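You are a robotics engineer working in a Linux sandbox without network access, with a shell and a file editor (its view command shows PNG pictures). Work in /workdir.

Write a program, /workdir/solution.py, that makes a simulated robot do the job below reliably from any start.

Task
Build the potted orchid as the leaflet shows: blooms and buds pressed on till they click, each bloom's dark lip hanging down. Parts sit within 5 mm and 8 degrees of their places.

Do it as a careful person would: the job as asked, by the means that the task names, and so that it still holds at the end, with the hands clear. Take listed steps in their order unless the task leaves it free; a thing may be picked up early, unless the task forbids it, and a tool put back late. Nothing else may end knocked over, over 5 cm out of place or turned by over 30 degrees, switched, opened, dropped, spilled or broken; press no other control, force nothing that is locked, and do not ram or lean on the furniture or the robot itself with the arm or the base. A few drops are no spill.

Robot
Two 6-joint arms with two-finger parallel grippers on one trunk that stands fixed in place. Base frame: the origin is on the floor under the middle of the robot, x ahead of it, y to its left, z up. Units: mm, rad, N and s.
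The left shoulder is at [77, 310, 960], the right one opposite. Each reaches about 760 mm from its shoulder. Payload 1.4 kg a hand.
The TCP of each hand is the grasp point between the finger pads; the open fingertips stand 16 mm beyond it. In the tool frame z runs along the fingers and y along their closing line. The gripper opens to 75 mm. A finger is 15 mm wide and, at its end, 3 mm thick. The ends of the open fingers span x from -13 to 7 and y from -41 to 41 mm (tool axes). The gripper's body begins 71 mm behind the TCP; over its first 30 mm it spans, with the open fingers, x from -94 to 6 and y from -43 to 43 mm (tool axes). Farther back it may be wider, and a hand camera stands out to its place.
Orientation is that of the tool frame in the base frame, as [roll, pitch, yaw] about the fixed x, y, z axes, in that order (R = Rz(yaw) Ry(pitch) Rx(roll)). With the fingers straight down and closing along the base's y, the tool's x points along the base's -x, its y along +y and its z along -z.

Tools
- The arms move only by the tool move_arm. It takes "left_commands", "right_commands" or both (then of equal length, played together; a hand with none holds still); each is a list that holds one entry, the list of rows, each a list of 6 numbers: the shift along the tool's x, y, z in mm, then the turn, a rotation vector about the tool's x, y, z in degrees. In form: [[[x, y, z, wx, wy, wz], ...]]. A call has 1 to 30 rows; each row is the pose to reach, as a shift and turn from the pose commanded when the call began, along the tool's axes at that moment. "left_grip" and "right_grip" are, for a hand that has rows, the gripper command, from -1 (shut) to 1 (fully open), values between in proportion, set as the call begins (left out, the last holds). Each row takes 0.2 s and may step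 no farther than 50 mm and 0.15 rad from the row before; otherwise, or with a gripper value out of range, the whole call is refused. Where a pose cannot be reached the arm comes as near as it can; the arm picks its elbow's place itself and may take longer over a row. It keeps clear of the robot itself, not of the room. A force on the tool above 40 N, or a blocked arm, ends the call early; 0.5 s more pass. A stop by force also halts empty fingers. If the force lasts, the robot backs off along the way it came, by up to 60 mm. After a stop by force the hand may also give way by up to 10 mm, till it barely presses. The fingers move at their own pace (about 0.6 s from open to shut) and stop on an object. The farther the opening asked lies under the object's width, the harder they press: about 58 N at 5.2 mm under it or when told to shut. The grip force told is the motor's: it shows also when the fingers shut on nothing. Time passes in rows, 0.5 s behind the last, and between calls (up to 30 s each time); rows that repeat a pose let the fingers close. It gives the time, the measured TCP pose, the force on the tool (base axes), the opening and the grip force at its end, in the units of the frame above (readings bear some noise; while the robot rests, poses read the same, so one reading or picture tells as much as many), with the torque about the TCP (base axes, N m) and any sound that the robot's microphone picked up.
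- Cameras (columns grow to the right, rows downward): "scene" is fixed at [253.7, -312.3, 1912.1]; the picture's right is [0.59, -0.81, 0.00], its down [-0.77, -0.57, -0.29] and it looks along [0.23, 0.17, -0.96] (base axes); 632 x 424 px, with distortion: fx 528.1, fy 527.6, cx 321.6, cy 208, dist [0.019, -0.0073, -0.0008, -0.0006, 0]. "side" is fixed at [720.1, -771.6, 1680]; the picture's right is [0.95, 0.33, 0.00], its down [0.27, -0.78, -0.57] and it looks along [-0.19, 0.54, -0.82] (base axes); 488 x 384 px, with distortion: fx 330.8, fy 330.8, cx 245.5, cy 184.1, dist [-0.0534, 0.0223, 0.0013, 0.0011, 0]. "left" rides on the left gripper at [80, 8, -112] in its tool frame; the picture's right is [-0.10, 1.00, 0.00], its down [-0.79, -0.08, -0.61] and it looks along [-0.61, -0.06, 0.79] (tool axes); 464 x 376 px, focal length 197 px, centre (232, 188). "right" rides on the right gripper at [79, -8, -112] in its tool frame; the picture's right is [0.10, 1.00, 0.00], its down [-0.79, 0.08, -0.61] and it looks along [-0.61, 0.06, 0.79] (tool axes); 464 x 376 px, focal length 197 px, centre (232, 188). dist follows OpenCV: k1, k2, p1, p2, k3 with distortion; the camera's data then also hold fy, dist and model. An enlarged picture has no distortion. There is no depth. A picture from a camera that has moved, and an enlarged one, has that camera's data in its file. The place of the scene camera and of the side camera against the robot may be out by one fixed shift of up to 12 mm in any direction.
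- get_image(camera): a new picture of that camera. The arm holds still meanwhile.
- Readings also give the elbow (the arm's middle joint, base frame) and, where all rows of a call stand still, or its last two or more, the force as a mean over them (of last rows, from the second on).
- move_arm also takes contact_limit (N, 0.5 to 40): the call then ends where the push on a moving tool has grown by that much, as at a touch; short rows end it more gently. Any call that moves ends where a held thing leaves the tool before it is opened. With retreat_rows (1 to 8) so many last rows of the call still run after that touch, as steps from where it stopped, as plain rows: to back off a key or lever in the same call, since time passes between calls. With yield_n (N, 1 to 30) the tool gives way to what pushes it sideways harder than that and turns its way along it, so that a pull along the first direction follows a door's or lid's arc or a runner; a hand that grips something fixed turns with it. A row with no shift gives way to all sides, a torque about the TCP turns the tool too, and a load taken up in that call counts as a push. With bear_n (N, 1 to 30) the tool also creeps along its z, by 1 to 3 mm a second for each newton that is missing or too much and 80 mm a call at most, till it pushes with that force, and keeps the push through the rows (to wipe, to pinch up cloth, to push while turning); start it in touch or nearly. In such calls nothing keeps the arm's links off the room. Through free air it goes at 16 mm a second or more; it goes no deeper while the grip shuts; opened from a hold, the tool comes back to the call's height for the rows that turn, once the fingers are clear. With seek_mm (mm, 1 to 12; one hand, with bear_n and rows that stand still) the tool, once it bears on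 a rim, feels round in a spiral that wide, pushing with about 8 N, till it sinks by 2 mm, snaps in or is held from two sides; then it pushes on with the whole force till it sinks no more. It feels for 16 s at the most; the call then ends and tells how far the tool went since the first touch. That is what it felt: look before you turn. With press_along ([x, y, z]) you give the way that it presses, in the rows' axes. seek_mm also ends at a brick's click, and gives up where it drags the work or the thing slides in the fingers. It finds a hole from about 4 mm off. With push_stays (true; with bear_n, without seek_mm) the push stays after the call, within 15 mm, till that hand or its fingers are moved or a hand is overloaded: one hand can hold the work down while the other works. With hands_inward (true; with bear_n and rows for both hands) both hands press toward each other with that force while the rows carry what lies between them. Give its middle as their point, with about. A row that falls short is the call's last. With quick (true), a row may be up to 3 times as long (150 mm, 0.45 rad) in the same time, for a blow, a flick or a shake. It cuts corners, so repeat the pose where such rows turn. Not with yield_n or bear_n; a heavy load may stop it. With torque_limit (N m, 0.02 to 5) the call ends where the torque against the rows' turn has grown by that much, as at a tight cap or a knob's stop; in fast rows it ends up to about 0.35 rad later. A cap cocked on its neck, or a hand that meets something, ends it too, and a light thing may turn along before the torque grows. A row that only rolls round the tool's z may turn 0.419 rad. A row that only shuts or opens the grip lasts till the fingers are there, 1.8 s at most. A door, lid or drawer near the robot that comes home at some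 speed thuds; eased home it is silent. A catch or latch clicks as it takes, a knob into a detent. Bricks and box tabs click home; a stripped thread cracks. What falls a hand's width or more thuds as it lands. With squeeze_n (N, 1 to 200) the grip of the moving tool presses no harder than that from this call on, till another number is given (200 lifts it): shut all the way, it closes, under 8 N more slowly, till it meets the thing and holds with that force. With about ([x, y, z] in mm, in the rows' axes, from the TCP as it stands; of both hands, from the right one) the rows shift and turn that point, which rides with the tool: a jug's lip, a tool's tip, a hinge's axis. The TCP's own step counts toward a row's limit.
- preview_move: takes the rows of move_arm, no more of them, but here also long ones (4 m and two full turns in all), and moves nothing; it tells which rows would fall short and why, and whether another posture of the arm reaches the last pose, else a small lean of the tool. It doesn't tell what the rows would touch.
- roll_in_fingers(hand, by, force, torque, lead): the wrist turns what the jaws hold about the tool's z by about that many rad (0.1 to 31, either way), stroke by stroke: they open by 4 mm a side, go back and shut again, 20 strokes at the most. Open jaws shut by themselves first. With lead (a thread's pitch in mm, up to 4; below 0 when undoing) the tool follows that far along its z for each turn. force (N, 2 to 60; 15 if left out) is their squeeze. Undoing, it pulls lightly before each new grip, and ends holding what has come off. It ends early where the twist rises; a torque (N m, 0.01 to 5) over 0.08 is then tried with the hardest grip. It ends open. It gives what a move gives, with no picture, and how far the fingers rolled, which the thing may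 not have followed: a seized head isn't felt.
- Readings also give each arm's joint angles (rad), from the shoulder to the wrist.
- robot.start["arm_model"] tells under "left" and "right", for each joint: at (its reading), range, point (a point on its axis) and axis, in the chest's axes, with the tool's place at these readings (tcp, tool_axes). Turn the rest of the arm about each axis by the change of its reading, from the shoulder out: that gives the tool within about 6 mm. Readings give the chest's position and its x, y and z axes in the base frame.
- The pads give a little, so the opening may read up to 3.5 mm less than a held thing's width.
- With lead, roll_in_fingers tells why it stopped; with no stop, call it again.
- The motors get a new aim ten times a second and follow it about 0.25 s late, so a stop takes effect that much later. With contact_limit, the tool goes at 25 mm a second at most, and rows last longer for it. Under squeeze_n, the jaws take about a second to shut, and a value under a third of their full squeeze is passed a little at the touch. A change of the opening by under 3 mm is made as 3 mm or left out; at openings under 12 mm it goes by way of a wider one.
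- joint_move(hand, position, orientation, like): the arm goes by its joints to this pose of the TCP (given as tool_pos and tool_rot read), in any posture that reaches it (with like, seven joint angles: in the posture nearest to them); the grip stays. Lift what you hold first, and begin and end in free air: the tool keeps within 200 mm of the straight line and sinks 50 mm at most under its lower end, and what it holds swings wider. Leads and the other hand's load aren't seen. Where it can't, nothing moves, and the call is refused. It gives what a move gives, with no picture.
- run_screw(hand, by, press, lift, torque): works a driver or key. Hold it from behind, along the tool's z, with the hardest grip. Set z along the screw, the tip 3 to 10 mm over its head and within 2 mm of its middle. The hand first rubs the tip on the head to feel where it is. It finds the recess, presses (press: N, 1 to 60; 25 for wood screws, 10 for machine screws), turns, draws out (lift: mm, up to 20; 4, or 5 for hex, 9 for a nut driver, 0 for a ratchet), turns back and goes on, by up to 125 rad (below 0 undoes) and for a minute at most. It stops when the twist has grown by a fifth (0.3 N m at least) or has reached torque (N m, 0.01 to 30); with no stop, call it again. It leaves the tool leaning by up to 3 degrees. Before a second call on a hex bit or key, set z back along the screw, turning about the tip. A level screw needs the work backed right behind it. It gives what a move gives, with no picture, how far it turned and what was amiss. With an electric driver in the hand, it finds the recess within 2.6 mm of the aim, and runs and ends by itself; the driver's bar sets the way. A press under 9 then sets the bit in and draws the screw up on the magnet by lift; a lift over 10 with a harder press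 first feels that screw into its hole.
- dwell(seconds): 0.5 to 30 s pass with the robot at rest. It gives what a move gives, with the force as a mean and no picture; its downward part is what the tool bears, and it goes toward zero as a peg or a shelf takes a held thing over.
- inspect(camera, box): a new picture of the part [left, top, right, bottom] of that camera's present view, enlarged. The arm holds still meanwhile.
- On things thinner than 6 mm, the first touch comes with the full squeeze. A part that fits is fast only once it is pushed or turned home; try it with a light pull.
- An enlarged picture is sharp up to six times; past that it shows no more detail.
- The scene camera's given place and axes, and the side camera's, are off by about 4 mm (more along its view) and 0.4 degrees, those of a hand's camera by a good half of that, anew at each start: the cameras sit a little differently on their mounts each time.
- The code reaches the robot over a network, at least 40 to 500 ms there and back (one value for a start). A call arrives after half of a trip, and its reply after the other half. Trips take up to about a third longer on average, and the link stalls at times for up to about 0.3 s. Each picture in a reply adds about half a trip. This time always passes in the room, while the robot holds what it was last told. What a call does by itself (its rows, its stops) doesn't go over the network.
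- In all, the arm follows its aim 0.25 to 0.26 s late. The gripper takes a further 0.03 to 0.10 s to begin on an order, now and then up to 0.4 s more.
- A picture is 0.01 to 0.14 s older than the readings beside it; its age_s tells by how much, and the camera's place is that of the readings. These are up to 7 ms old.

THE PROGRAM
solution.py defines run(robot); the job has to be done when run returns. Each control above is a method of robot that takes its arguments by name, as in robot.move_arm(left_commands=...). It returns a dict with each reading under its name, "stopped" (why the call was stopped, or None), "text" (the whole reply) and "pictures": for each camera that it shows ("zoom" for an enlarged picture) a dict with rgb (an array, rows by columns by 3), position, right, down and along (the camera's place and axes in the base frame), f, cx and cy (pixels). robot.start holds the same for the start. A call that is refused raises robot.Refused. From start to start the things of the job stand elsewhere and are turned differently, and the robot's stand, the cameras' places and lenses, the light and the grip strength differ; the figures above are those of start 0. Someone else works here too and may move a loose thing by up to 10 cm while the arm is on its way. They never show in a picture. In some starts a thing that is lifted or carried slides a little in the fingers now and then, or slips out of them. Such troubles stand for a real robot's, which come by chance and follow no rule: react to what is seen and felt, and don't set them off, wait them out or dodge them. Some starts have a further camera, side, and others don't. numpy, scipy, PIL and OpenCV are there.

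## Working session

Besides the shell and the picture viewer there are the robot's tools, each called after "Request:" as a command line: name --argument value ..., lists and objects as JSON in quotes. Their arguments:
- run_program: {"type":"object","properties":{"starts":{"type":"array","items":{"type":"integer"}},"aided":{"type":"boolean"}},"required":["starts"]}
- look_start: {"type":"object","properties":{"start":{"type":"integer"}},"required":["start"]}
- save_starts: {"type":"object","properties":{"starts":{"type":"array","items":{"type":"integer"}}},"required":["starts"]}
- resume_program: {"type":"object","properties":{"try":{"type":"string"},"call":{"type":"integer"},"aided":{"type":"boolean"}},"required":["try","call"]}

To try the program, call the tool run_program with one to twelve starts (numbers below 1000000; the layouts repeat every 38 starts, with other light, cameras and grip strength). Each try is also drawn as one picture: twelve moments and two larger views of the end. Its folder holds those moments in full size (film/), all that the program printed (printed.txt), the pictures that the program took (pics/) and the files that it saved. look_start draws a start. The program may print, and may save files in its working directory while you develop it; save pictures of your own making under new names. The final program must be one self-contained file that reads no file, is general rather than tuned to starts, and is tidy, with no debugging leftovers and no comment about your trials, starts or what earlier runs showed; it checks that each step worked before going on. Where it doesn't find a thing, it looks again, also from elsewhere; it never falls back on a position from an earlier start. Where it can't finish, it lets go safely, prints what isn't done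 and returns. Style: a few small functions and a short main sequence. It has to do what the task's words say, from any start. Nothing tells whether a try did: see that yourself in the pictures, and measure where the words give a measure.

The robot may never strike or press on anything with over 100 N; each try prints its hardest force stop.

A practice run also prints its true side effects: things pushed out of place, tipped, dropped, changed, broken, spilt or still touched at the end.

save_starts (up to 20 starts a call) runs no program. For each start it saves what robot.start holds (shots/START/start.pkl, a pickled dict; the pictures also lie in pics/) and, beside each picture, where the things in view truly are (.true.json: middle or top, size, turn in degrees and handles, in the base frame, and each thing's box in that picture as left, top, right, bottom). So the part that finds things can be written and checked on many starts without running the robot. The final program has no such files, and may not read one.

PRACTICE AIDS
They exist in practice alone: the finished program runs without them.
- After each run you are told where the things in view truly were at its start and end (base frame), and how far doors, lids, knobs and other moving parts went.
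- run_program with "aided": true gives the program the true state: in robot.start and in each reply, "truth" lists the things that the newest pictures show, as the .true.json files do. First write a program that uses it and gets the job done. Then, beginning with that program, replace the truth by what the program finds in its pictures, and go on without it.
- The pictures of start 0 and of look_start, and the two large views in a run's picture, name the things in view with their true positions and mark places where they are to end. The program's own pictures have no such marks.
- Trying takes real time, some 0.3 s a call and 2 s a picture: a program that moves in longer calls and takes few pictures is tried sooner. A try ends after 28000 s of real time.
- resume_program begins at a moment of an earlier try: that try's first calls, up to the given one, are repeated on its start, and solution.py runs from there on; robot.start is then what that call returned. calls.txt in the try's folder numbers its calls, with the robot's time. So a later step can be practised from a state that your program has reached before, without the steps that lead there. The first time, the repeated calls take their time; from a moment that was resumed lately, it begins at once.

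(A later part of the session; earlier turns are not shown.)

View /workdir/pics/a.png

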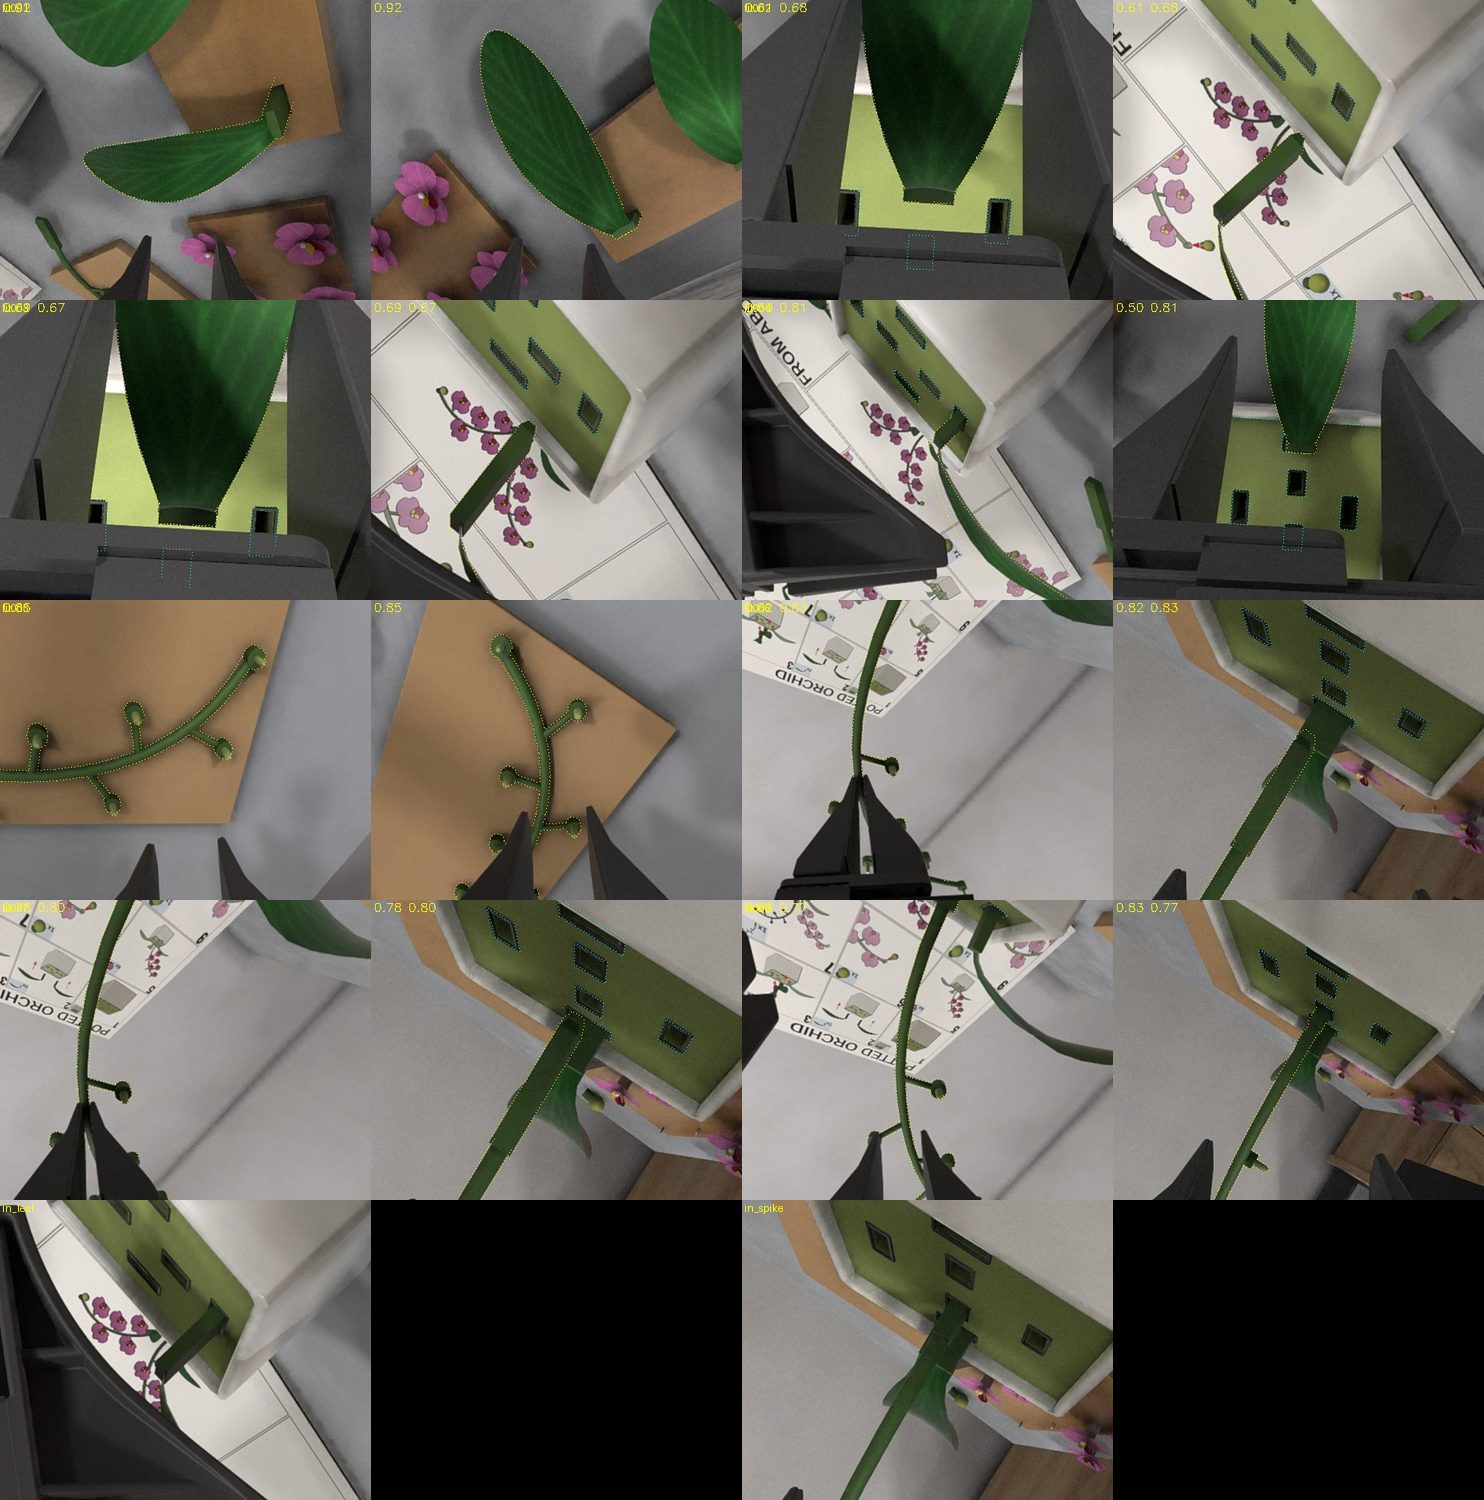

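```bash
cd /workdir; wc -l dev/src/*.py dev/*.py; cat dev/src/a_geom.py dev/src/b_models.py
```

```text
   141 dev/src/a_geom.py
   177 dev/src/b_models.py
   283 dev/src/c_vision.py
   192 dev/src/d_find.py
   155 dev/src/e_arm.py
   101 dev/src/f_space.py
   186 dev/src/g_cell.py
    60 dev/src/h_plan.py
   122 dev/src/i_hand.py
    11 dev/an1.py
    10 dev/an2.py
     8 dev/an3.py
    28 dev/armerr.py
    57 dev/common.py
    47 dev/debug.py
    60 dev/devarm.py
    20 dev/e1.py
    34 dev/e2.py
    18 dev/e3.py
    32 dev/e4.py
    16 dev/e5.py
    39 dev/e6.py
     9 dev/e7.py
    56 dev/fitbloom.py
    45 dev/fitfinger.py
    34 dev/fitleaf.py
    32 dev/fitpot.py
    11 dev/fitpot2.py
    48 dev/fitspike.py
    23 dev/hook.py
    63 dev/kin0.py
    31 dev/mock.py
    14 dev/mont.py
     5 dev/show.py
    13 dev/t1.py
    26 dev/t2.py
    13 dev/t3.py
     9 dev/t4.py
     4 dev/t5.py
     4 dev/t6.py
    14 dev/tr.py
    14 dev/tr2.py
    14 dev/x1.py
    23 dev/x2.py
  2302 total
import copy
import functools

import cv2
import numpy as np
from scipy.interpolate import PchipInterpolator
from scipy.linalg import block_diag
from scipy.optimize import least_squares
from scipy.sparse.csgraph import dijkstra
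from scipy.spatial import ConvexHull, cKDTree
from scipy.spatial.transform import Rotation

X, Y, Z = np.eye(3)
SIDES = ("left", "right")


# ---------------------------------------------------------------- geometry

def unit(v):
    v = np.asarray(v, float)
    return v / (np.linalg.norm(v, axis=-1, keepdims=True) + 1e-12)


def pose(R=None, p=(0, 0, 0)):
    T = np.eye(4)
    T[:3, 3] = p
    if R is not None:
        T[:3, :3] = R
    return T


def shift(x=0.0, y=0.0, z=0.0):
    return pose(p=(x, y, z))


def turn(axis, degrees):
    return pose(Rotation.from_rotvec(unit(axis) * np.radians(degrees)).as_matrix())


def frame(z, x, p=(0, 0, 0)):
    """The pose at p whose z axis is z and whose x axis is nearest to x."""
    z = unit(z)
    x = unit(np.asarray(x, float) - z * (z @ x))
    return pose(np.c_[x, np.cross(z, x), z], p)


def inv(T):
    return np.linalg.inv(T)


def apply(T, points):
    return np.asarray(points, float) @ np.swapaxes(T[..., :3, :3], -1, -2) + (T[:3, 3] if T.ndim == 2 else T[:, None, :3, 3])


def twist(T):
    """Shift (mm) and rotation vector (rad) of a pose."""
    return np.r_[T[:3, 3], Rotation.from_matrix(T[:3, :3]).as_rotvec()]


def untwist(v):
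    return pose(Rotation.from_rotvec(v[3:]).as_matrix(), v[:3])


def gap(A, B):
    """Distance (mm) and angle (degrees) between two poses."""
    d = twist(inv(A) @ B)
    return np.linalg.norm(d[:3]), np.degrees(np.linalg.norm(d[3:]))


def angle(a, b):
    return np.degrees(np.arccos(np.clip(unit(a) @ unit(b), -1, 1)))


def wrap(a):
    return (a + np.pi) % (2 * np.pi) - np.pi


class Kinematics:
    """One arm: a turntable, three parallel joints and a wrist whose last two axes meet."""

    JOINTS = [0, 1, 3, 4, 5, 6]

    def __init__(self, start, side):
        model, chest = start["arm_model"][side], np.array(start["chest position"])
        self.at = np.array(model["at"])[self.JOINTS]
        self.range = np.array(model["range"])[self.JOINTS]
        self.points = np.array(model["point"])[self.JOINTS] + chest
        self.axes = unit(np.array(model["axis"])[self.JOINTS])
        tool_axes = Rotation.from_matrix(np.array(model["tool_axes"]).T).as_matrix()
        self.tool = pose(tool_axes, np.array(model["tcp"]) + chest)
        p, a = self.points, self.axes
        wrist = p[4] + a[4] * ((p[5] - p[4]) @ a[4])
        self.wrist_in_tool = apply(inv(self.tool), wrist)
        ahead = np.cross(a[1], Z)
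        plane = [complex((v - p[0]) @ ahead, v[2]) for v in (p[1], p[2], p[3], wrist)]
        self.shoulder, self.links = plane[0], np.diff(plane)
        self.base, self.offset = np.eye(4), np.zeros(6)
        self.offset = self.at - self._angles(self.tool[None])[0][0]

    def chain(self, q):
        """For joint angles (n, 6): the tool poses, and each joint's point and axis."""
        q = np.atleast_2d(q)
        T = np.tile(self.base, (len(q), 1, 1))
        points, axes = [], []
        for i in range(6):
            points.append(T[:, :3, :3] @ self.points[i] + T[:, :3, 3])
            axes.append(T[:, :3, :3] @ self.axes[i])
            step = np.tile(np.eye(4), (len(q), 1, 1))
            step[:, :3, :3] = Rotation.from_rotvec(np.outer(q[:, i] - self.at[i], self.axes[i])).as_matrix()
            step[:, :3, 3] = self.points[i] - step[:, :3, :3] @ self.points[i]
            T = T @ step
        return T @ self.tool, np.stack(points, 1), np.stack(axes, 1)

    def forward(self, q):
        return self.chain(q)[0][0]

    def _angles(self, T):
        w = T[:, :3, :3] @ self.wrist_in_tool + T[:, :3, 3]
        flat = (w[:, 0] - self.points[0, 0]) + 1j * (w[:, 1] - self.points[0, 1])
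        heading = np.angle(flat)
        ahead = np.c_[np.cos(heading), np.sin(heading), 0 * heading]
        left = np.cross(Z, ahead)
        z = T[:, :3, 2]
        pitch = np.arctan2(z[:, 2], np.sum(z * ahead, 1))
        lean = np.arcsin(np.clip(np.sum(z * left, 1), -1, 1))
        up = Z * np.cos(pitch)[:, None] - ahead * np.sin(pitch)[:, None]
        roll = np.arctan2(np.sum(T[:, :3, 1] * up, 1), -np.sum(T[:, :3, 0] * up, 1))
        l1, l2, l3 = np.abs(self.links)
        d = np.abs(flat) + 1j * w[:, 2] - l3 * np.exp(1j * pitch) - self.shoulder
        cosine = (np.abs(d) ** 2 - l1 ** 2 - l2 ** 2) / (2 * l1 * l2)
        bend = np.arccos(np.clip(cosine, -1, 1))
        upper = np.angle(d) + np.arctan2(l2 * np.sin(bend), l1 + l2 * np.cos(bend))
        a, hand = self.axes, self.tool[:3, 2]
        q = np.c_[heading * np.sign(a[0, 2]), -upper, bend, wrap(upper - bend - pitch),
                  lean * np.sign(np.cross(a[4], hand) @ a[3]), roll * np.sign(a[5] @ hand)]
        return q + self.offset, np.where(np.abs(cosine) < 1, bend - 0.15, -0.15 - (np.abs(cosine) - 1))

    def inverse(self, T):
        """For tool poses (n, 4, 4): joint angles, and the margin (rad) to the nearest joint stop or to full stretch."""
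        q, stretch = self._angles(inv(self.base) @ np.asarray(T).reshape(-1, 4, 4))
        return q, np.minimum(np.minimum(q - self.range[:, 0], self.range[:, 1] - q).min(1), stretch / 3)


# ---------------------------------------------------------------- the things

TABLE, TABLE_SIZE = 740.0, (680, 1180)

COLOURS = {
    "leaf": lambda r, g, b: (g - np.maximum(r, b)) / (g + 0.05) * 5 - 0.3,
    "stem": lambda r, g, b: np.minimum((g - b) * 6 - 0.3 * (g + 0.05), (g - r) * 5 + 0.7 * (g + 0.05)) / (g + 0.05),
    "soil": lambda r, g, b: np.minimum((g - b) * 4 - 0.4, (g - 0.92 * r) * 16),
    "slot": lambda r, g, b: 1 - (g - b) * 3.5,
    "petal": lambda r, g, b: (np.minimum(r, 1.5 * b) - g - np.maximum(g - b, 0) * 3) / (r + 0.1) * 4 - 0.25,
    "lip": lambda r, g, b: np.minimum(r - 2.6 * g, 3 * (r - 1.3 * b)) / (r + 0.08) * 2.5,
    "lobe": lambda r, g, b: np.minimum(g - 1.9 * b, 3 * (r - g)) / (g + 0.08) * 2.5,
    "column": lambda r, g, b: np.minimum(g - 0.68 * r, b - 0.45 * r) / (r + 0.08) * 5,
    "bud": lambda r, g, b: np.minimum((g - b) * 5 - 0.6 * (g + 0.05), (g - r) * 7 + 0.9 * (g + 0.05)) / (g + 0.05),
    "wood": lambda r, g, b: np.minimum(r - g, g - b) / (r + 0.1) * 16 - 0.4,
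    "finger": lambda r, g, b: 2.2 - (r + g + b) * 1.2,
}


class Model:
    """A rigid thing as convex pieces, each of one colour; those of other colours than COLOURS aren't looked for."""

    def __init__(self, pieces, covers=None):
        self.vertices = np.concatenate([np.asarray(v, float) for v, _ in pieces])
        ends = np.cumsum([len(v) for v, _ in pieces])
        self.pieces = [(np.arange(e - len(v), e), colour) for e, (v, colour) in zip(ends, pieces)]
        self.colours = list(dict.fromkeys(colour for _, colour in pieces if colour in COLOURS))
        self.covers = covers or {}
        self.middle = (self.vertices.min(0) + self.vertices.max(0)) / 2
        self.radius = np.linalg.norm(self.vertices - self.middle, axis=1).max()
        self.skins, self.spacing = {}, 12 if self.radius > 200 else 1.5 if self.radius < 30 else 2.5

    def skin(self, spacing):
        """Points on the surface, about that far apart."""
        if spacing not in self.skins:
            points = []
            for piece, _ in self.pieces:
                corners = self.vertices[piece][ConvexHull(self.vertices[piece], qhull_options="QJ").simplices]
                n = int(np.linalg.norm(corners - np.roll(corners, 1, 1), axis=2).max() / spacing * 1.5) + 1
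                shares = np.array([(i, j, n - i - j) for i in range(n + 1) for j in range(n + 1 - i)]) / n
                points.append((shares @ corners).reshape(-1, 3))
            points = np.concatenate(points)
            self.skins[spacing] = points[np.unique(np.round(points / spacing) @ [1, 1e3, 1e6], return_index=True)[1]]
        return self.skins[spacing]


def box(xs, ys, zs):
    return np.array([(x, y, z) for x in xs for y in ys for z in zs], float)


def ring(centre, axis, radius, n=10):
    T = frame(axis, np.array([0.31, 0.57, 0.76]), centre)
    a = np.arange(n) * 2 * np.pi / n
    return apply(T, np.c_[np.cos(a), np.sin(a), 0 * a] * radius)


def rod(a, b, radius, n=12):
    a, b = np.asarray(a, float), np.asarray(b, float)
    return np.r_[ring(a, b - a, radius, n), ring(b, b - a, radius, n)]


def lathe(heights, radii):
    return np.concatenate([ring((0, 0, z), Z, r, 16) for z, r in zip(heights, radii)])


def slab(length, width, height):
    return Model([(box([-width / 2, width / 2], [-length / 2, length / 2], [0, height]), "wood")])


def pot_model():
    """Origin under the middle; the spikes' slots lie along y."""
    slots = [(0, 34, 8.78, 4.28), (0, 14, 4.79, 6.76), (28, 0, 4.28, 8.78)]
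    pieces = [(box([s * x - a, s * x + a], [s * y - b, s * y + b], [SOIL]), "slot") for x, y, a, b in slots for s in (1, -1)]
    walls = [(apply(turn(Z, a), box([46.5, 50.5], [-50.5, 50.5], [0, 79])), "rim") for a in range(0, 360, 90)]
    return Model([(box([-46, 46], [-46, 46], [SOIL]), "soil")] + pieces + walls, {"soil": ["slot", "rim"]})


def blade(x0, length, heights, widths):
    """Points along a leaf's midrib, the normals there, and the half widths."""
    s = np.array([0, .07, .15, .25, .35, .45, .55, .65, .74, .82, .89, .94, .98, 1])
    rib = np.c_[x0 + length * s, 0 * s, np.polyval(heights, s)]
    return rib, np.cross(unit(np.gradient(rib, s, axis=0)), Y), PchipInterpolator([0, .15, .35, .55, .74, .89, .98, 1], widths)(s)


def leaf_model(rib, normal, half):
    """Origin at the foot of the tang; z up the tang, x toward the blade's tip."""
    pieces = [(np.r_[box([-2.5, 2.5], [-7, 7], [2, 36.5]), box([-1.5, 1.5], [-6, 6], [0])], "leaf")]
    for side in (Y, -Y):
        edge = rib + np.outer(half, side)
        cuts = np.stack([rib + normal, rib - normal, edge + 0.8 * normal, edge], 1)
        pieces += [(np.r_[a, b], "leaf") for a, b in zip(cuts, cuts[1:])]
    return Model(pieces)


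def stem_line(foot, length, heading):
    """A spike's stem, from the top of its tang to its tip."""
    a = np.polyval(heading, (np.arange(160) + 0.5) / 160)
    return np.cumsum(np.r_[[[0, foot, 0]], np.c_[np.sin(a), np.cos(a), 0 * a] * length / 160], 0)


def spike_model(stem, pegs):
    """Origin at the foot of the tang; y up the tang, z along the pegs."""
    pieces = [(np.r_[box([-5, 5], [3, stem[0, 1]], [-3, 3]), box([-3.9, 3.9], [0], [-1.9, 1.9])], "stem")]
    rings = [ring(p, d, 3.05) for p, d in zip(stem[::8], np.gradient(stem, axis=0)[::8])]
    pieces += [(np.r_[a, b], "stem") for a, b in zip(rings, rings[1:])]
    for x, y, root in pegs:
        pieces.append((rod([x, y, -2.8], [x, y, COLLAR], 4.78), "stem"))
        pieces.append((lathe([COLLAR, PEG_TIP - 2, PEG_TIP], [1.95, 1.95, 1.3]) + [x, y, 0], "stem"))
        if root:
            pieces.append((rod(stem[root], [x, y, -0.5], 2.1), "stem"))
    return Model(pieces)


def petal(heading, r0, r1, width, egg, point, z0, z1, bow, cup, roll=0.0, aside=0.0):
    a = np.arange(20) * np.pi / 10
    u = np.r_[(1 - np.cos(a)) / 2, 0.5]
    v = np.r_[np.sin(a) * (1 - egg * np.cos(a) + point * np.cos(a) ** 2), 0]
    height = z0 + (z1 - z0) * u + 4 * bow * u * (1 - u) + cup * v * v + roll * v
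    return apply(turn(Z, heading), np.c_[r0 + (r1 - r0) * u, aside + width * v, height])


def bloom_model():
    """Origin at the mouth of the socket; z toward the face, the lip toward -y."""
    pairs = [(petal(13.99, 1.9, 22.49, 12.22, 0.21, 0, 13.51, 15.83, -2.32, 2.67, 0.18, -0.05), "petal"),
             (petal(-48.18, 0.11, 21.95, 7.52, 0.08, -0.26, 9.98, 13.42, 1.56, -0.9, 0.08, 0.05), "petal"),
             (petal(-41.79, 1.02, 6.99, 2.94, 0.13, 0.08, 14.03, 19.54, 0.18, -0.38, 0.34, 0.39), "lobe")]
    pieces = [(v * [side, 1, 1], colour) for v, colour in pairs for side in (1, -1)]
    pieces += [(petal(90, 0.82, 21.92, 7.45, 0.07, -0.26, 10.41, 14.0, 1.33, -0.81), "petal"),
               (petal(-90, 2.25, 13.91, 5.47, -0.05, -0.07, 14.81, 19.82, 1.49, -1.06), "lip"),
               (lathe([14.05, 14.6, 15.6, 16.7, 17.7, 18.3], [0.57, 1.56, 2.13, 2.13, 1.56, 0.57]) + 0.94 * Y, "column"),
               (lathe([0, 10], [5, 5]), None)]
    return Model(pieces, {"petal": ["lip", "lobe", "column"], "lip": ["lobe", "column"], "lobe": ["column"]})


def bud_model():
    """Origin at the mouth of the socket; z toward the tip."""
    heights = 10.3 + 16.7 * np.array([0, .08, .2, .35, .5, .65, .8, .92, 1])
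    return Model([(lathe([0, 11.3], [5, 5]), "bud"), (lathe(heights, [5.19, 5, 7.32, 7.7, 7.55, 7, 5.11, 2.13, 0.1]), "bud")])


def leaflet_model():
    """An A3 board on a prop. Origin at the middle of its foot; it leans toward +x."""
    return Model([(np.r_[box([0, 200], [-210, 210], [0]), box([150], [-210, 210], [257])], None)])


FINGER = np.array([  # z, x from, x to, inner face, thickness at the edge, thickness at the rib
    (16, -2.27, 4.33, -0.06, 0.01, 0.25), (14.5, -4.79, 6.62, -0.02, 1.63, 2.86), (0, -17.73, 6.36, 0.02, 3.3, 5.61),
    (-12, -28.42, 6.53, 0.76, 3.58, 6.93), (-28, -42.91, 6.66, 0.91, 8.04, 13.38), (-42, -62.45, 6.68, 1.81, 10.33, 18.33),
    (-52, -88.5, 6.87, 2.32, 10.16, 21.45), (-58, -94, 7, 2, 12, 29), (-71, -94, 7, 2, 12, 29)])


def gripper_model(width):
    """The fingers at that opening and the body, in the tool frame."""
    pieces = [(box([-94, 8], [-50, 50], [-100, -66]), None)]
    for side in (1, -1):
        cuts = [np.array([(b, y, z), (a, y, z), (a, y + edge, z), (max(a, b - 6), y + rib, z), (b, y + rib, z)])
                for z, a, b, y, edge, rib in FINGER]
        pieces += [((np.r_[a, b] + Y * width / 2) * [1, side, 1], "finger" if b[0, 2] > -45 else None) for a, b in zip(cuts, cuts[1:])]
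    return Model(pieces)


SOIL, COLLAR, PEG_TIP = 75.0, 4.2, 13.0
STEMS = {"tall spike": stem_line(42.98, 277.25, [-1.851, 2.127, -2.308, 0.076]),
         "short spike": stem_line(42.51, 244.48, [1.804, -2.034, 2.244, -0.04])}
PEGS = {"tall spike": [(-38.56, 114.23, 45), (-17.52, 163.92, 62), (-71.62, 157.88, 81), (-68.49, 211.59, 98),
                       (-114.44, 184.11, 115), (-138.1, 233.82, 133), (-177.3, 207.05, 0)],
        "short spike": [(42.12, 109.62, 50), (25.03, 160.72, 70), (77.72, 148.42, 90), (83.5, 201.95, 110),
                        (123.19, 165.83, 130), (160.46, 183.96, 0)]}
BLADES = {"long leaf": blade(-1.89, 116.35, [22.94, -101.31, 79.59, 36.9], [4.52, 11.04, 17.4, 19.87, 18.06, 12.53, 5.49, 1.36]),
          "short leaf": blade(-1.47, 76.44, [25.09, -105.57, 82.04, 35.29], [3.58, 10.09, 15.08, 16.95, 15.32, 10.43, 4.05, 0.2])}
MODELS = {
    "pot": pot_model(), "bloom": bloom_model(), "bud": bud_model(), "leaflet": leaflet_model(),
    **{name: leaf_model(*BLADES[name]) for name in BLADES},
    "rack": slab(249, 72, 17), "board": slab(259, 103, 8), "pad": slab(223, 138, 11),
    **{name: spike_model(STEMS[name], PEGS[name]) for name in STEMS}}
```

```bash
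cd /workdir; cat dev/src/e_arm.py dev/src/f_space.py
```

```text
# ---------------------------------------------------------------- the arms

PLAY = np.array([7, 20, 20, 13, 13, 12]) / 1000  # how far friction leaves each joint behind its aim
LEVER = np.array([500, 500, 400, 250, 200, 100])  # mm of travel for each radian of a joint
FULL_WIDTH = 75.0


def finger_balls():
    """Balls (x, y, z, radius) that hold the finger whose inner face is at y = 0."""
    balls = []
    for z, r in (13.5, 2), (10, 2.2), (6, 2.5), (2, 2.8), (-3, 3), (-9, 3.4), (-16, 4.5), (-25, 6.5), (-36, 9), (-50, 12), (-62, 14):
        low, high, inner = (np.interp(-z, -FINGER[:, 0], FINGER[:, i]) for i in (1, 2, 3))
        n = int((high - low - 2 * r) / (1.7 * r)) + 2
        balls += [(x, inner + r - 0.3, z, r + max(-z - 12, 0) / 15) for x in np.linspace(low + r, high - r, n)]
    return np.array(balls)


FINGER_BALLS = finger_balls()
BODY_BALLS = np.array([(x, y, -86, 21) for x in (-78, -54, -30, -6) for y in (-33, -11, 11, 33)]
                      + [(-44, 0, z, 38) for z in (-120, -150, -180)] + [(88, 0, -122, 27), (55, 0, -135, 22), (20, 0, -125, 22)])


def hand_balls(widths):
    """For each opening, balls that hold the hand."""
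    finger = FINGER_BALLS + np.multiply.outer(np.atleast_1d(widths), [[0, 0.5, 0, 0]])
    return np.concatenate([finger, finger * [1, -1, 1, 1], np.broadcast_to(BODY_BALLS, (len(finger), *BODY_BALLS.shape))], 1)


def carry(T, balls):
    """Balls moved by poses (n, 4, 4)."""
    points = apply(T, balls[..., :3])
    return np.concatenate([points, np.broadcast_to(balls[..., 3:], (*points.shape[:2], 1))], -1)


def between(A, B, share):
    """The pose that part of the way from A to B, on a straight line."""
    return A @ untwist(twist(inv(A) @ B) * share)


class Arm:
    """One arm with its camera. Its poses and joint angles are the true ones, as far as they are calibrated."""

    def __init__(self, robot, side):
        self.robot, self.side = robot, side
        self.kin, self.nominal = Kinematics(robot.start, side), Kinematics(robot.start, side)
        self.offsets, self.backlash = np.zeros(6), 0.0
        self.play, self.sag, self.way = PLAY.copy(), np.zeros(6), np.zeros(6)
        self.held, self.in_hand = None, np.eye(4)
        self.update(robot.start)
        self.goal, self.command = self.read, self.nominal.forward(self.read)
        self.mount = self.given_mount = inv(self.command) @ camera_of(robot.start["pictures"][side])

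    def update(self, reply):
        self.reply = {key: value for key, value in reply.items() if key != "pictures"}
        T = self.nominal.forward(np.array(reply[self.side + "_joint angles"])[Kinematics.JOINTS])
        self.read = self.nominal.inverse(pose(T[:3, :3], reply[self.side + "_tool_pos"]))[0][0]
        self.width = reply[self.side + "_width"]

    @property
    def q(self):
        return self.read + self.offsets + self.backlash * self.way * np.eye(6)[0]

    @property
    def T(self):
        return self.kin.forward(self.q)

    def joints(self, T):
        return self.kin.inverse(T)[0][0]

    def balls(self, qs, width=None, load=None):
        """Balls (n, k, 4) that hold the links, the hand and a load (balls in the tool frame)."""
        T, p, _ = self.kin.chain(qs)
        links = [p[:, a] + (p[:, a + 1] - p[:, a]) * s for a, shares in ((1, (0.6, 0.8)), (2, np.arange(6) / 6), (3, (0, 0.5, 1))) for s in shares]
        links = np.concatenate([np.stack(links, 1), np.full((len(T), len(links), 1), 45.0)], -1)
        hand = carry(T, hand_balls(self.width if width is None else width))
        return np.concatenate([hand, links] + ([] if load is None else [carry(T, load)]), 1)

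    @property
    def load(self):
        return None if self.held is None else thing_balls(self.held.model, self.in_hand)

    def send(self, poses, **options):
        """Command poses, in as many rows and calls as that takes."""
        rows = []
        for T in poses:
            last = rows[-1] if rows else self.command
            n = int(max(np.array(gap(last, T)) / (46, 8))) + 1
            rows += [between(last, T, (i + 1) / n) for i in range(n)]
        for chunk in np.array_split(np.array(rows), -(-len(rows) // 30)):
            steps = [(twist(inv(self.command) @ T) * np.repeat([1, 180 / np.pi], 3)).tolist() for T in chunk]
            self.update(self.robot.move_arm(**{self.side + "_commands": [steps]}, **options))
            self.command = chunk[-1]
            if self.reply["stopped"]:
                self.goal, self.command, self.way = self.read, self.nominal.forward(self.read), np.zeros(6)
                raise Trouble(f"the {self.side} arm was stopped: {self.reply['stopped']}")

    def follow(self, path, learn=0.0, **options):
        """Drive through joint angles, aiming past each by what friction holds back; learn from where the arm ends."""
        aims = []
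        for q in path - self.offsets:
            way = np.where(np.abs(q - self.goal) > 2e-4, np.sign(q - self.goal), self.way)
            if not aims and (way != self.way).any():
                aims.append(self.goal + self.sag + self.play * way)
            self.way, self.goal = way, q
            aims.append(q + self.sag + self.play * way - self.backlash * way * np.eye(6)[0])
        self.send(self.nominal.chain(aims + aims[-1:])[0], **options)
        miss = np.clip(path[-1] - self.q, -0.02, 0.02)
        self.sag = np.clip(self.sag + learn * miss, -0.04, 0.04)
        self.play = np.clip(self.play + min(learn, 0.15) * miss * self.way, 0.3 * PLAY, 2 * PLAY)

    def line(self, A, B, step=4.0):
        """Joint angles that lead straight from one pose to another."""
        n = int(max(np.array(gap(A, B)) / (step, step / 2))) + 1
        return self.kin.inverse(np.array([between(A, B, (i + 1) / n) for i in range(n)]))[0]

    @property
    def aim(self):
        return self.kin.forward(self.goal + self.offsets)

    def straight(self, T, step=4.0, learn=0.0, **options):
        self.follow(self.line(self.aim, T, step), learn, **options)

    def approach(self, T, back, tolerance, point=(0, 0, 0), tries=6):
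        """Come to a pose from a short way back, again and again until a point of the tool is that near across the way."""
        start, way = shift(*back) @ T, unit(back)
        path = self.line(start, T, 3.0)
        short = path[-1] - self.joints(start)
        path = path - np.outer(np.linspace(1, 0, len(path)), np.sign(short) * np.maximum(0.008 - np.abs(short), 0))
        for attempt in range(tries):
            self.follow(np.r_[self.line(self.aim, self.kin.forward(path[0]), 8.0), path], 0.7 if attempt < 2 else 0.4)
            miss = apply(self.T, point) - apply(T, point)
            if np.linalg.norm(miss - way * (miss @ way) * 0.7) < tolerance:
                break
        return miss

    def grip(self, width, force=200):
        """Open or shut the fingers, pressing no harder than that."""
        options = {self.side + "_grip": float(np.clip(2 * width / FULL_WIDTH - 1, -1, 1)), "squeeze_n": force}
        self.send([self.command], **options)
        for _ in range(6):
            before = self.width
            self.send([self.command])
            if abs(self.width - before) < 0.3:
                return


class Trouble(Exception):
    """A step that didn't go as planned."""


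def thing_balls(model, T, radius=2.0):
    points = apply(T, model.skin(5))
    return np.c_[points, np.full(len(points), radius)]


# ---------------------------------------------------------------- keeping clear

ROBOT_BOXES = [((-300, -440, 0), (178, 440, 855)), ((-90, -50, 0), (20, 50, 1800)), ((-300, 500, 0), (215, 1000, 920)),
               ((0, 240, 0), (120, 360, 1010)), ((0, -360, 0), (120, -240, 1010))]
ROOM = 14.0  # mm kept free around an arm that travels


def box_distance(points, low, high):
    out = np.maximum(np.asarray(low) - points, points - np.asarray(high))
    return np.linalg.norm(np.maximum(out, 0), axis=-1) + np.minimum(out.max(-1), 0)


class Space:
    """The table, the robot's stand, some things and perhaps another arm, as obstacles."""

    def __init__(self, table, things, other=None, margin=0.0):
        self.table, self.margin = table, margin
        self.boxes = [(np.eye(4), *corners) for corners in ROBOT_BOXES + [((*table[0], 0), (*table[1], TABLE))]]
        self.flat = [(inv(t.T), t.model.vertices.min(0), t.model.vertices.max(0)) for t in things if t.kind in FIXTURES]
        self.trees = [(cKDTree(np.concatenate([np.zeros((1, 3))] + [t.skin for t in things if t.kind not in FIXTURES + ("leaflet",)])), 0)]
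        self.trees += [(cKDTree(t.skin), 15) for t in things if t.kind == "leaflet"]
        if other:
            balls = other.balls(other.q, load=other.load)[0]
            self.trees += [(cKDTree(balls[balls[:, 3] > 30, :3]), 50), (cKDTree(balls[:, :3]), 30)]

    def clearance(self, balls, enough=25.0):
        """For sets of balls (n, k, 4), the least gap of each to the obstacles, counted up to a limit."""
        points, radii = balls[..., :3].reshape(-1, 3), balls[..., 3].ravel() + self.margin
        gaps = np.full(len(points), float(enough))
        for boxes, near in (self.boxes[-1:] + self.flat, points[:, 2] - radii < TABLE + 20 + enough), (self.boxes[:-1], points[:, 0] - radii < 215 + enough):
            for T, low, high in boxes:
                gaps[near] = np.minimum(gaps[near], box_distance(apply(T, points[near]), low, high) - radii[near])
        for small in radii < 10, radii >= 10:
            for tree, thick in self.trees if small.any() else ():
                distance = tree.query(points[small], distance_upper_bound=radii[small].max() + thick + enough)[0]
                gaps[small] = np.minimum(gaps[small], distance - radii[small] - thick)
        return gaps.reshape(balls.shape[:2]).min(1)

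    def room(self, arm, poses, width, load=None, enough=ROOM):
        """For tool poses: the clearance of the arm, or a number far below zero where it can't reach."""
        qs, margin = arm.kin.inverse(poses)
        gaps = np.full(len(qs), -99.0)
        reached = np.flatnonzero(margin > 0.045)
        for part in np.array_split(reached, len(reached) // 400 + 1) if len(reached) else ():
            gaps[part] = self.clearance(arm.balls(qs[part], np.broadcast_to(width, len(qs))[part], load), enough)
        return gaps


def travel(a, b):
    return np.linalg.norm((a - b) * LEVER, axis=-1)


def waypoints(arm, ends, rng, n):
    """Joint angles above, behind and between two ends."""
    poses = arm.kin.chain(ends[0] + rng.uniform(-0.2, 1.2, (n, 1)).clip(0, 1) * (ends[1] - ends[0]) + rng.normal(size=(n, 6)) * rng.uniform(0, 0.3, (n, 1)))[0]
    poses[:, :3, 3] += rng.uniform(0, 1, (n, 1)) ** 2 * 250 * Z - rng.uniform(0, 1, (n, 1)) ** 2 * 200 * poses[:, :3, 2]
    near = [shift(z=up) @ T @ shift(z=-back) for T in arm.kin.chain(ends)[0] for up in (0, 40, 100) for back in (0, 40, 100) if up + back]
    qs, margin = arm.kin.inverse(np.r_[poses, near])
    return qs[margin > 0.06]


def find_route(arm, space, start, goal, load=None):
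    """Joint angles between which the arm can travel in straight joint moves, or None."""
    ends, rng = np.array([start, goal]), np.random.default_rng(0)
    at_ends = space.clearance(arm.balls(ends, load=load))

    def free(a, b):
        qs = np.linspace(a, b, int(travel(a, b) / 12) + 2)
        need = np.minimum(ROOM, (at_ends - 1.5 + 0.08 * travel(qs[:, None], ends)).min(1))
        return (space.clearance(arm.balls(qs, load=load), ROOM) >= need).all()

    for n in (0, 60, 300):
        extra = waypoints(arm, ends, rng, n) if n else np.zeros((0, 6))
        nodes = np.r_[ends, extra[space.clearance(arm.balls(extra, load=load), ROOM) >= 0.8 * ROOM] if n else extra]
        cost, known = travel(nodes[:, None], nodes) + 60, {}
        while len(known) < 250:
            before = dijkstra(cost, indices=0, return_predecessors=True)[1]
            if before[1] < 0:
                break
            route = [1]
            while route[0]:
                route.insert(0, before[route[0]])
            for i, j in zip(route, route[1:]):
                known[i, j] = known.get((i, j)) or free(nodes[i], nodes[j])
                if not known[i, j]:
                    cost[i, j] = cost[j, i] = 0
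                    break
            else:
                return nodes[route]
    return None


def paced(route, step=42.0):
    """Joint angles along a route that start and end gently and slow down at its corners."""
    rows = []
    for a, b in zip(route, route[1:]):
        t = np.linspace(0, 1, int(travel(a, b) / step) + 3)[1:]
        rows.append(a + np.outer(0.3 * t + 0.7 * t * t * (3 - 2 * t), b - a))
    return np.concatenate(rows)
```

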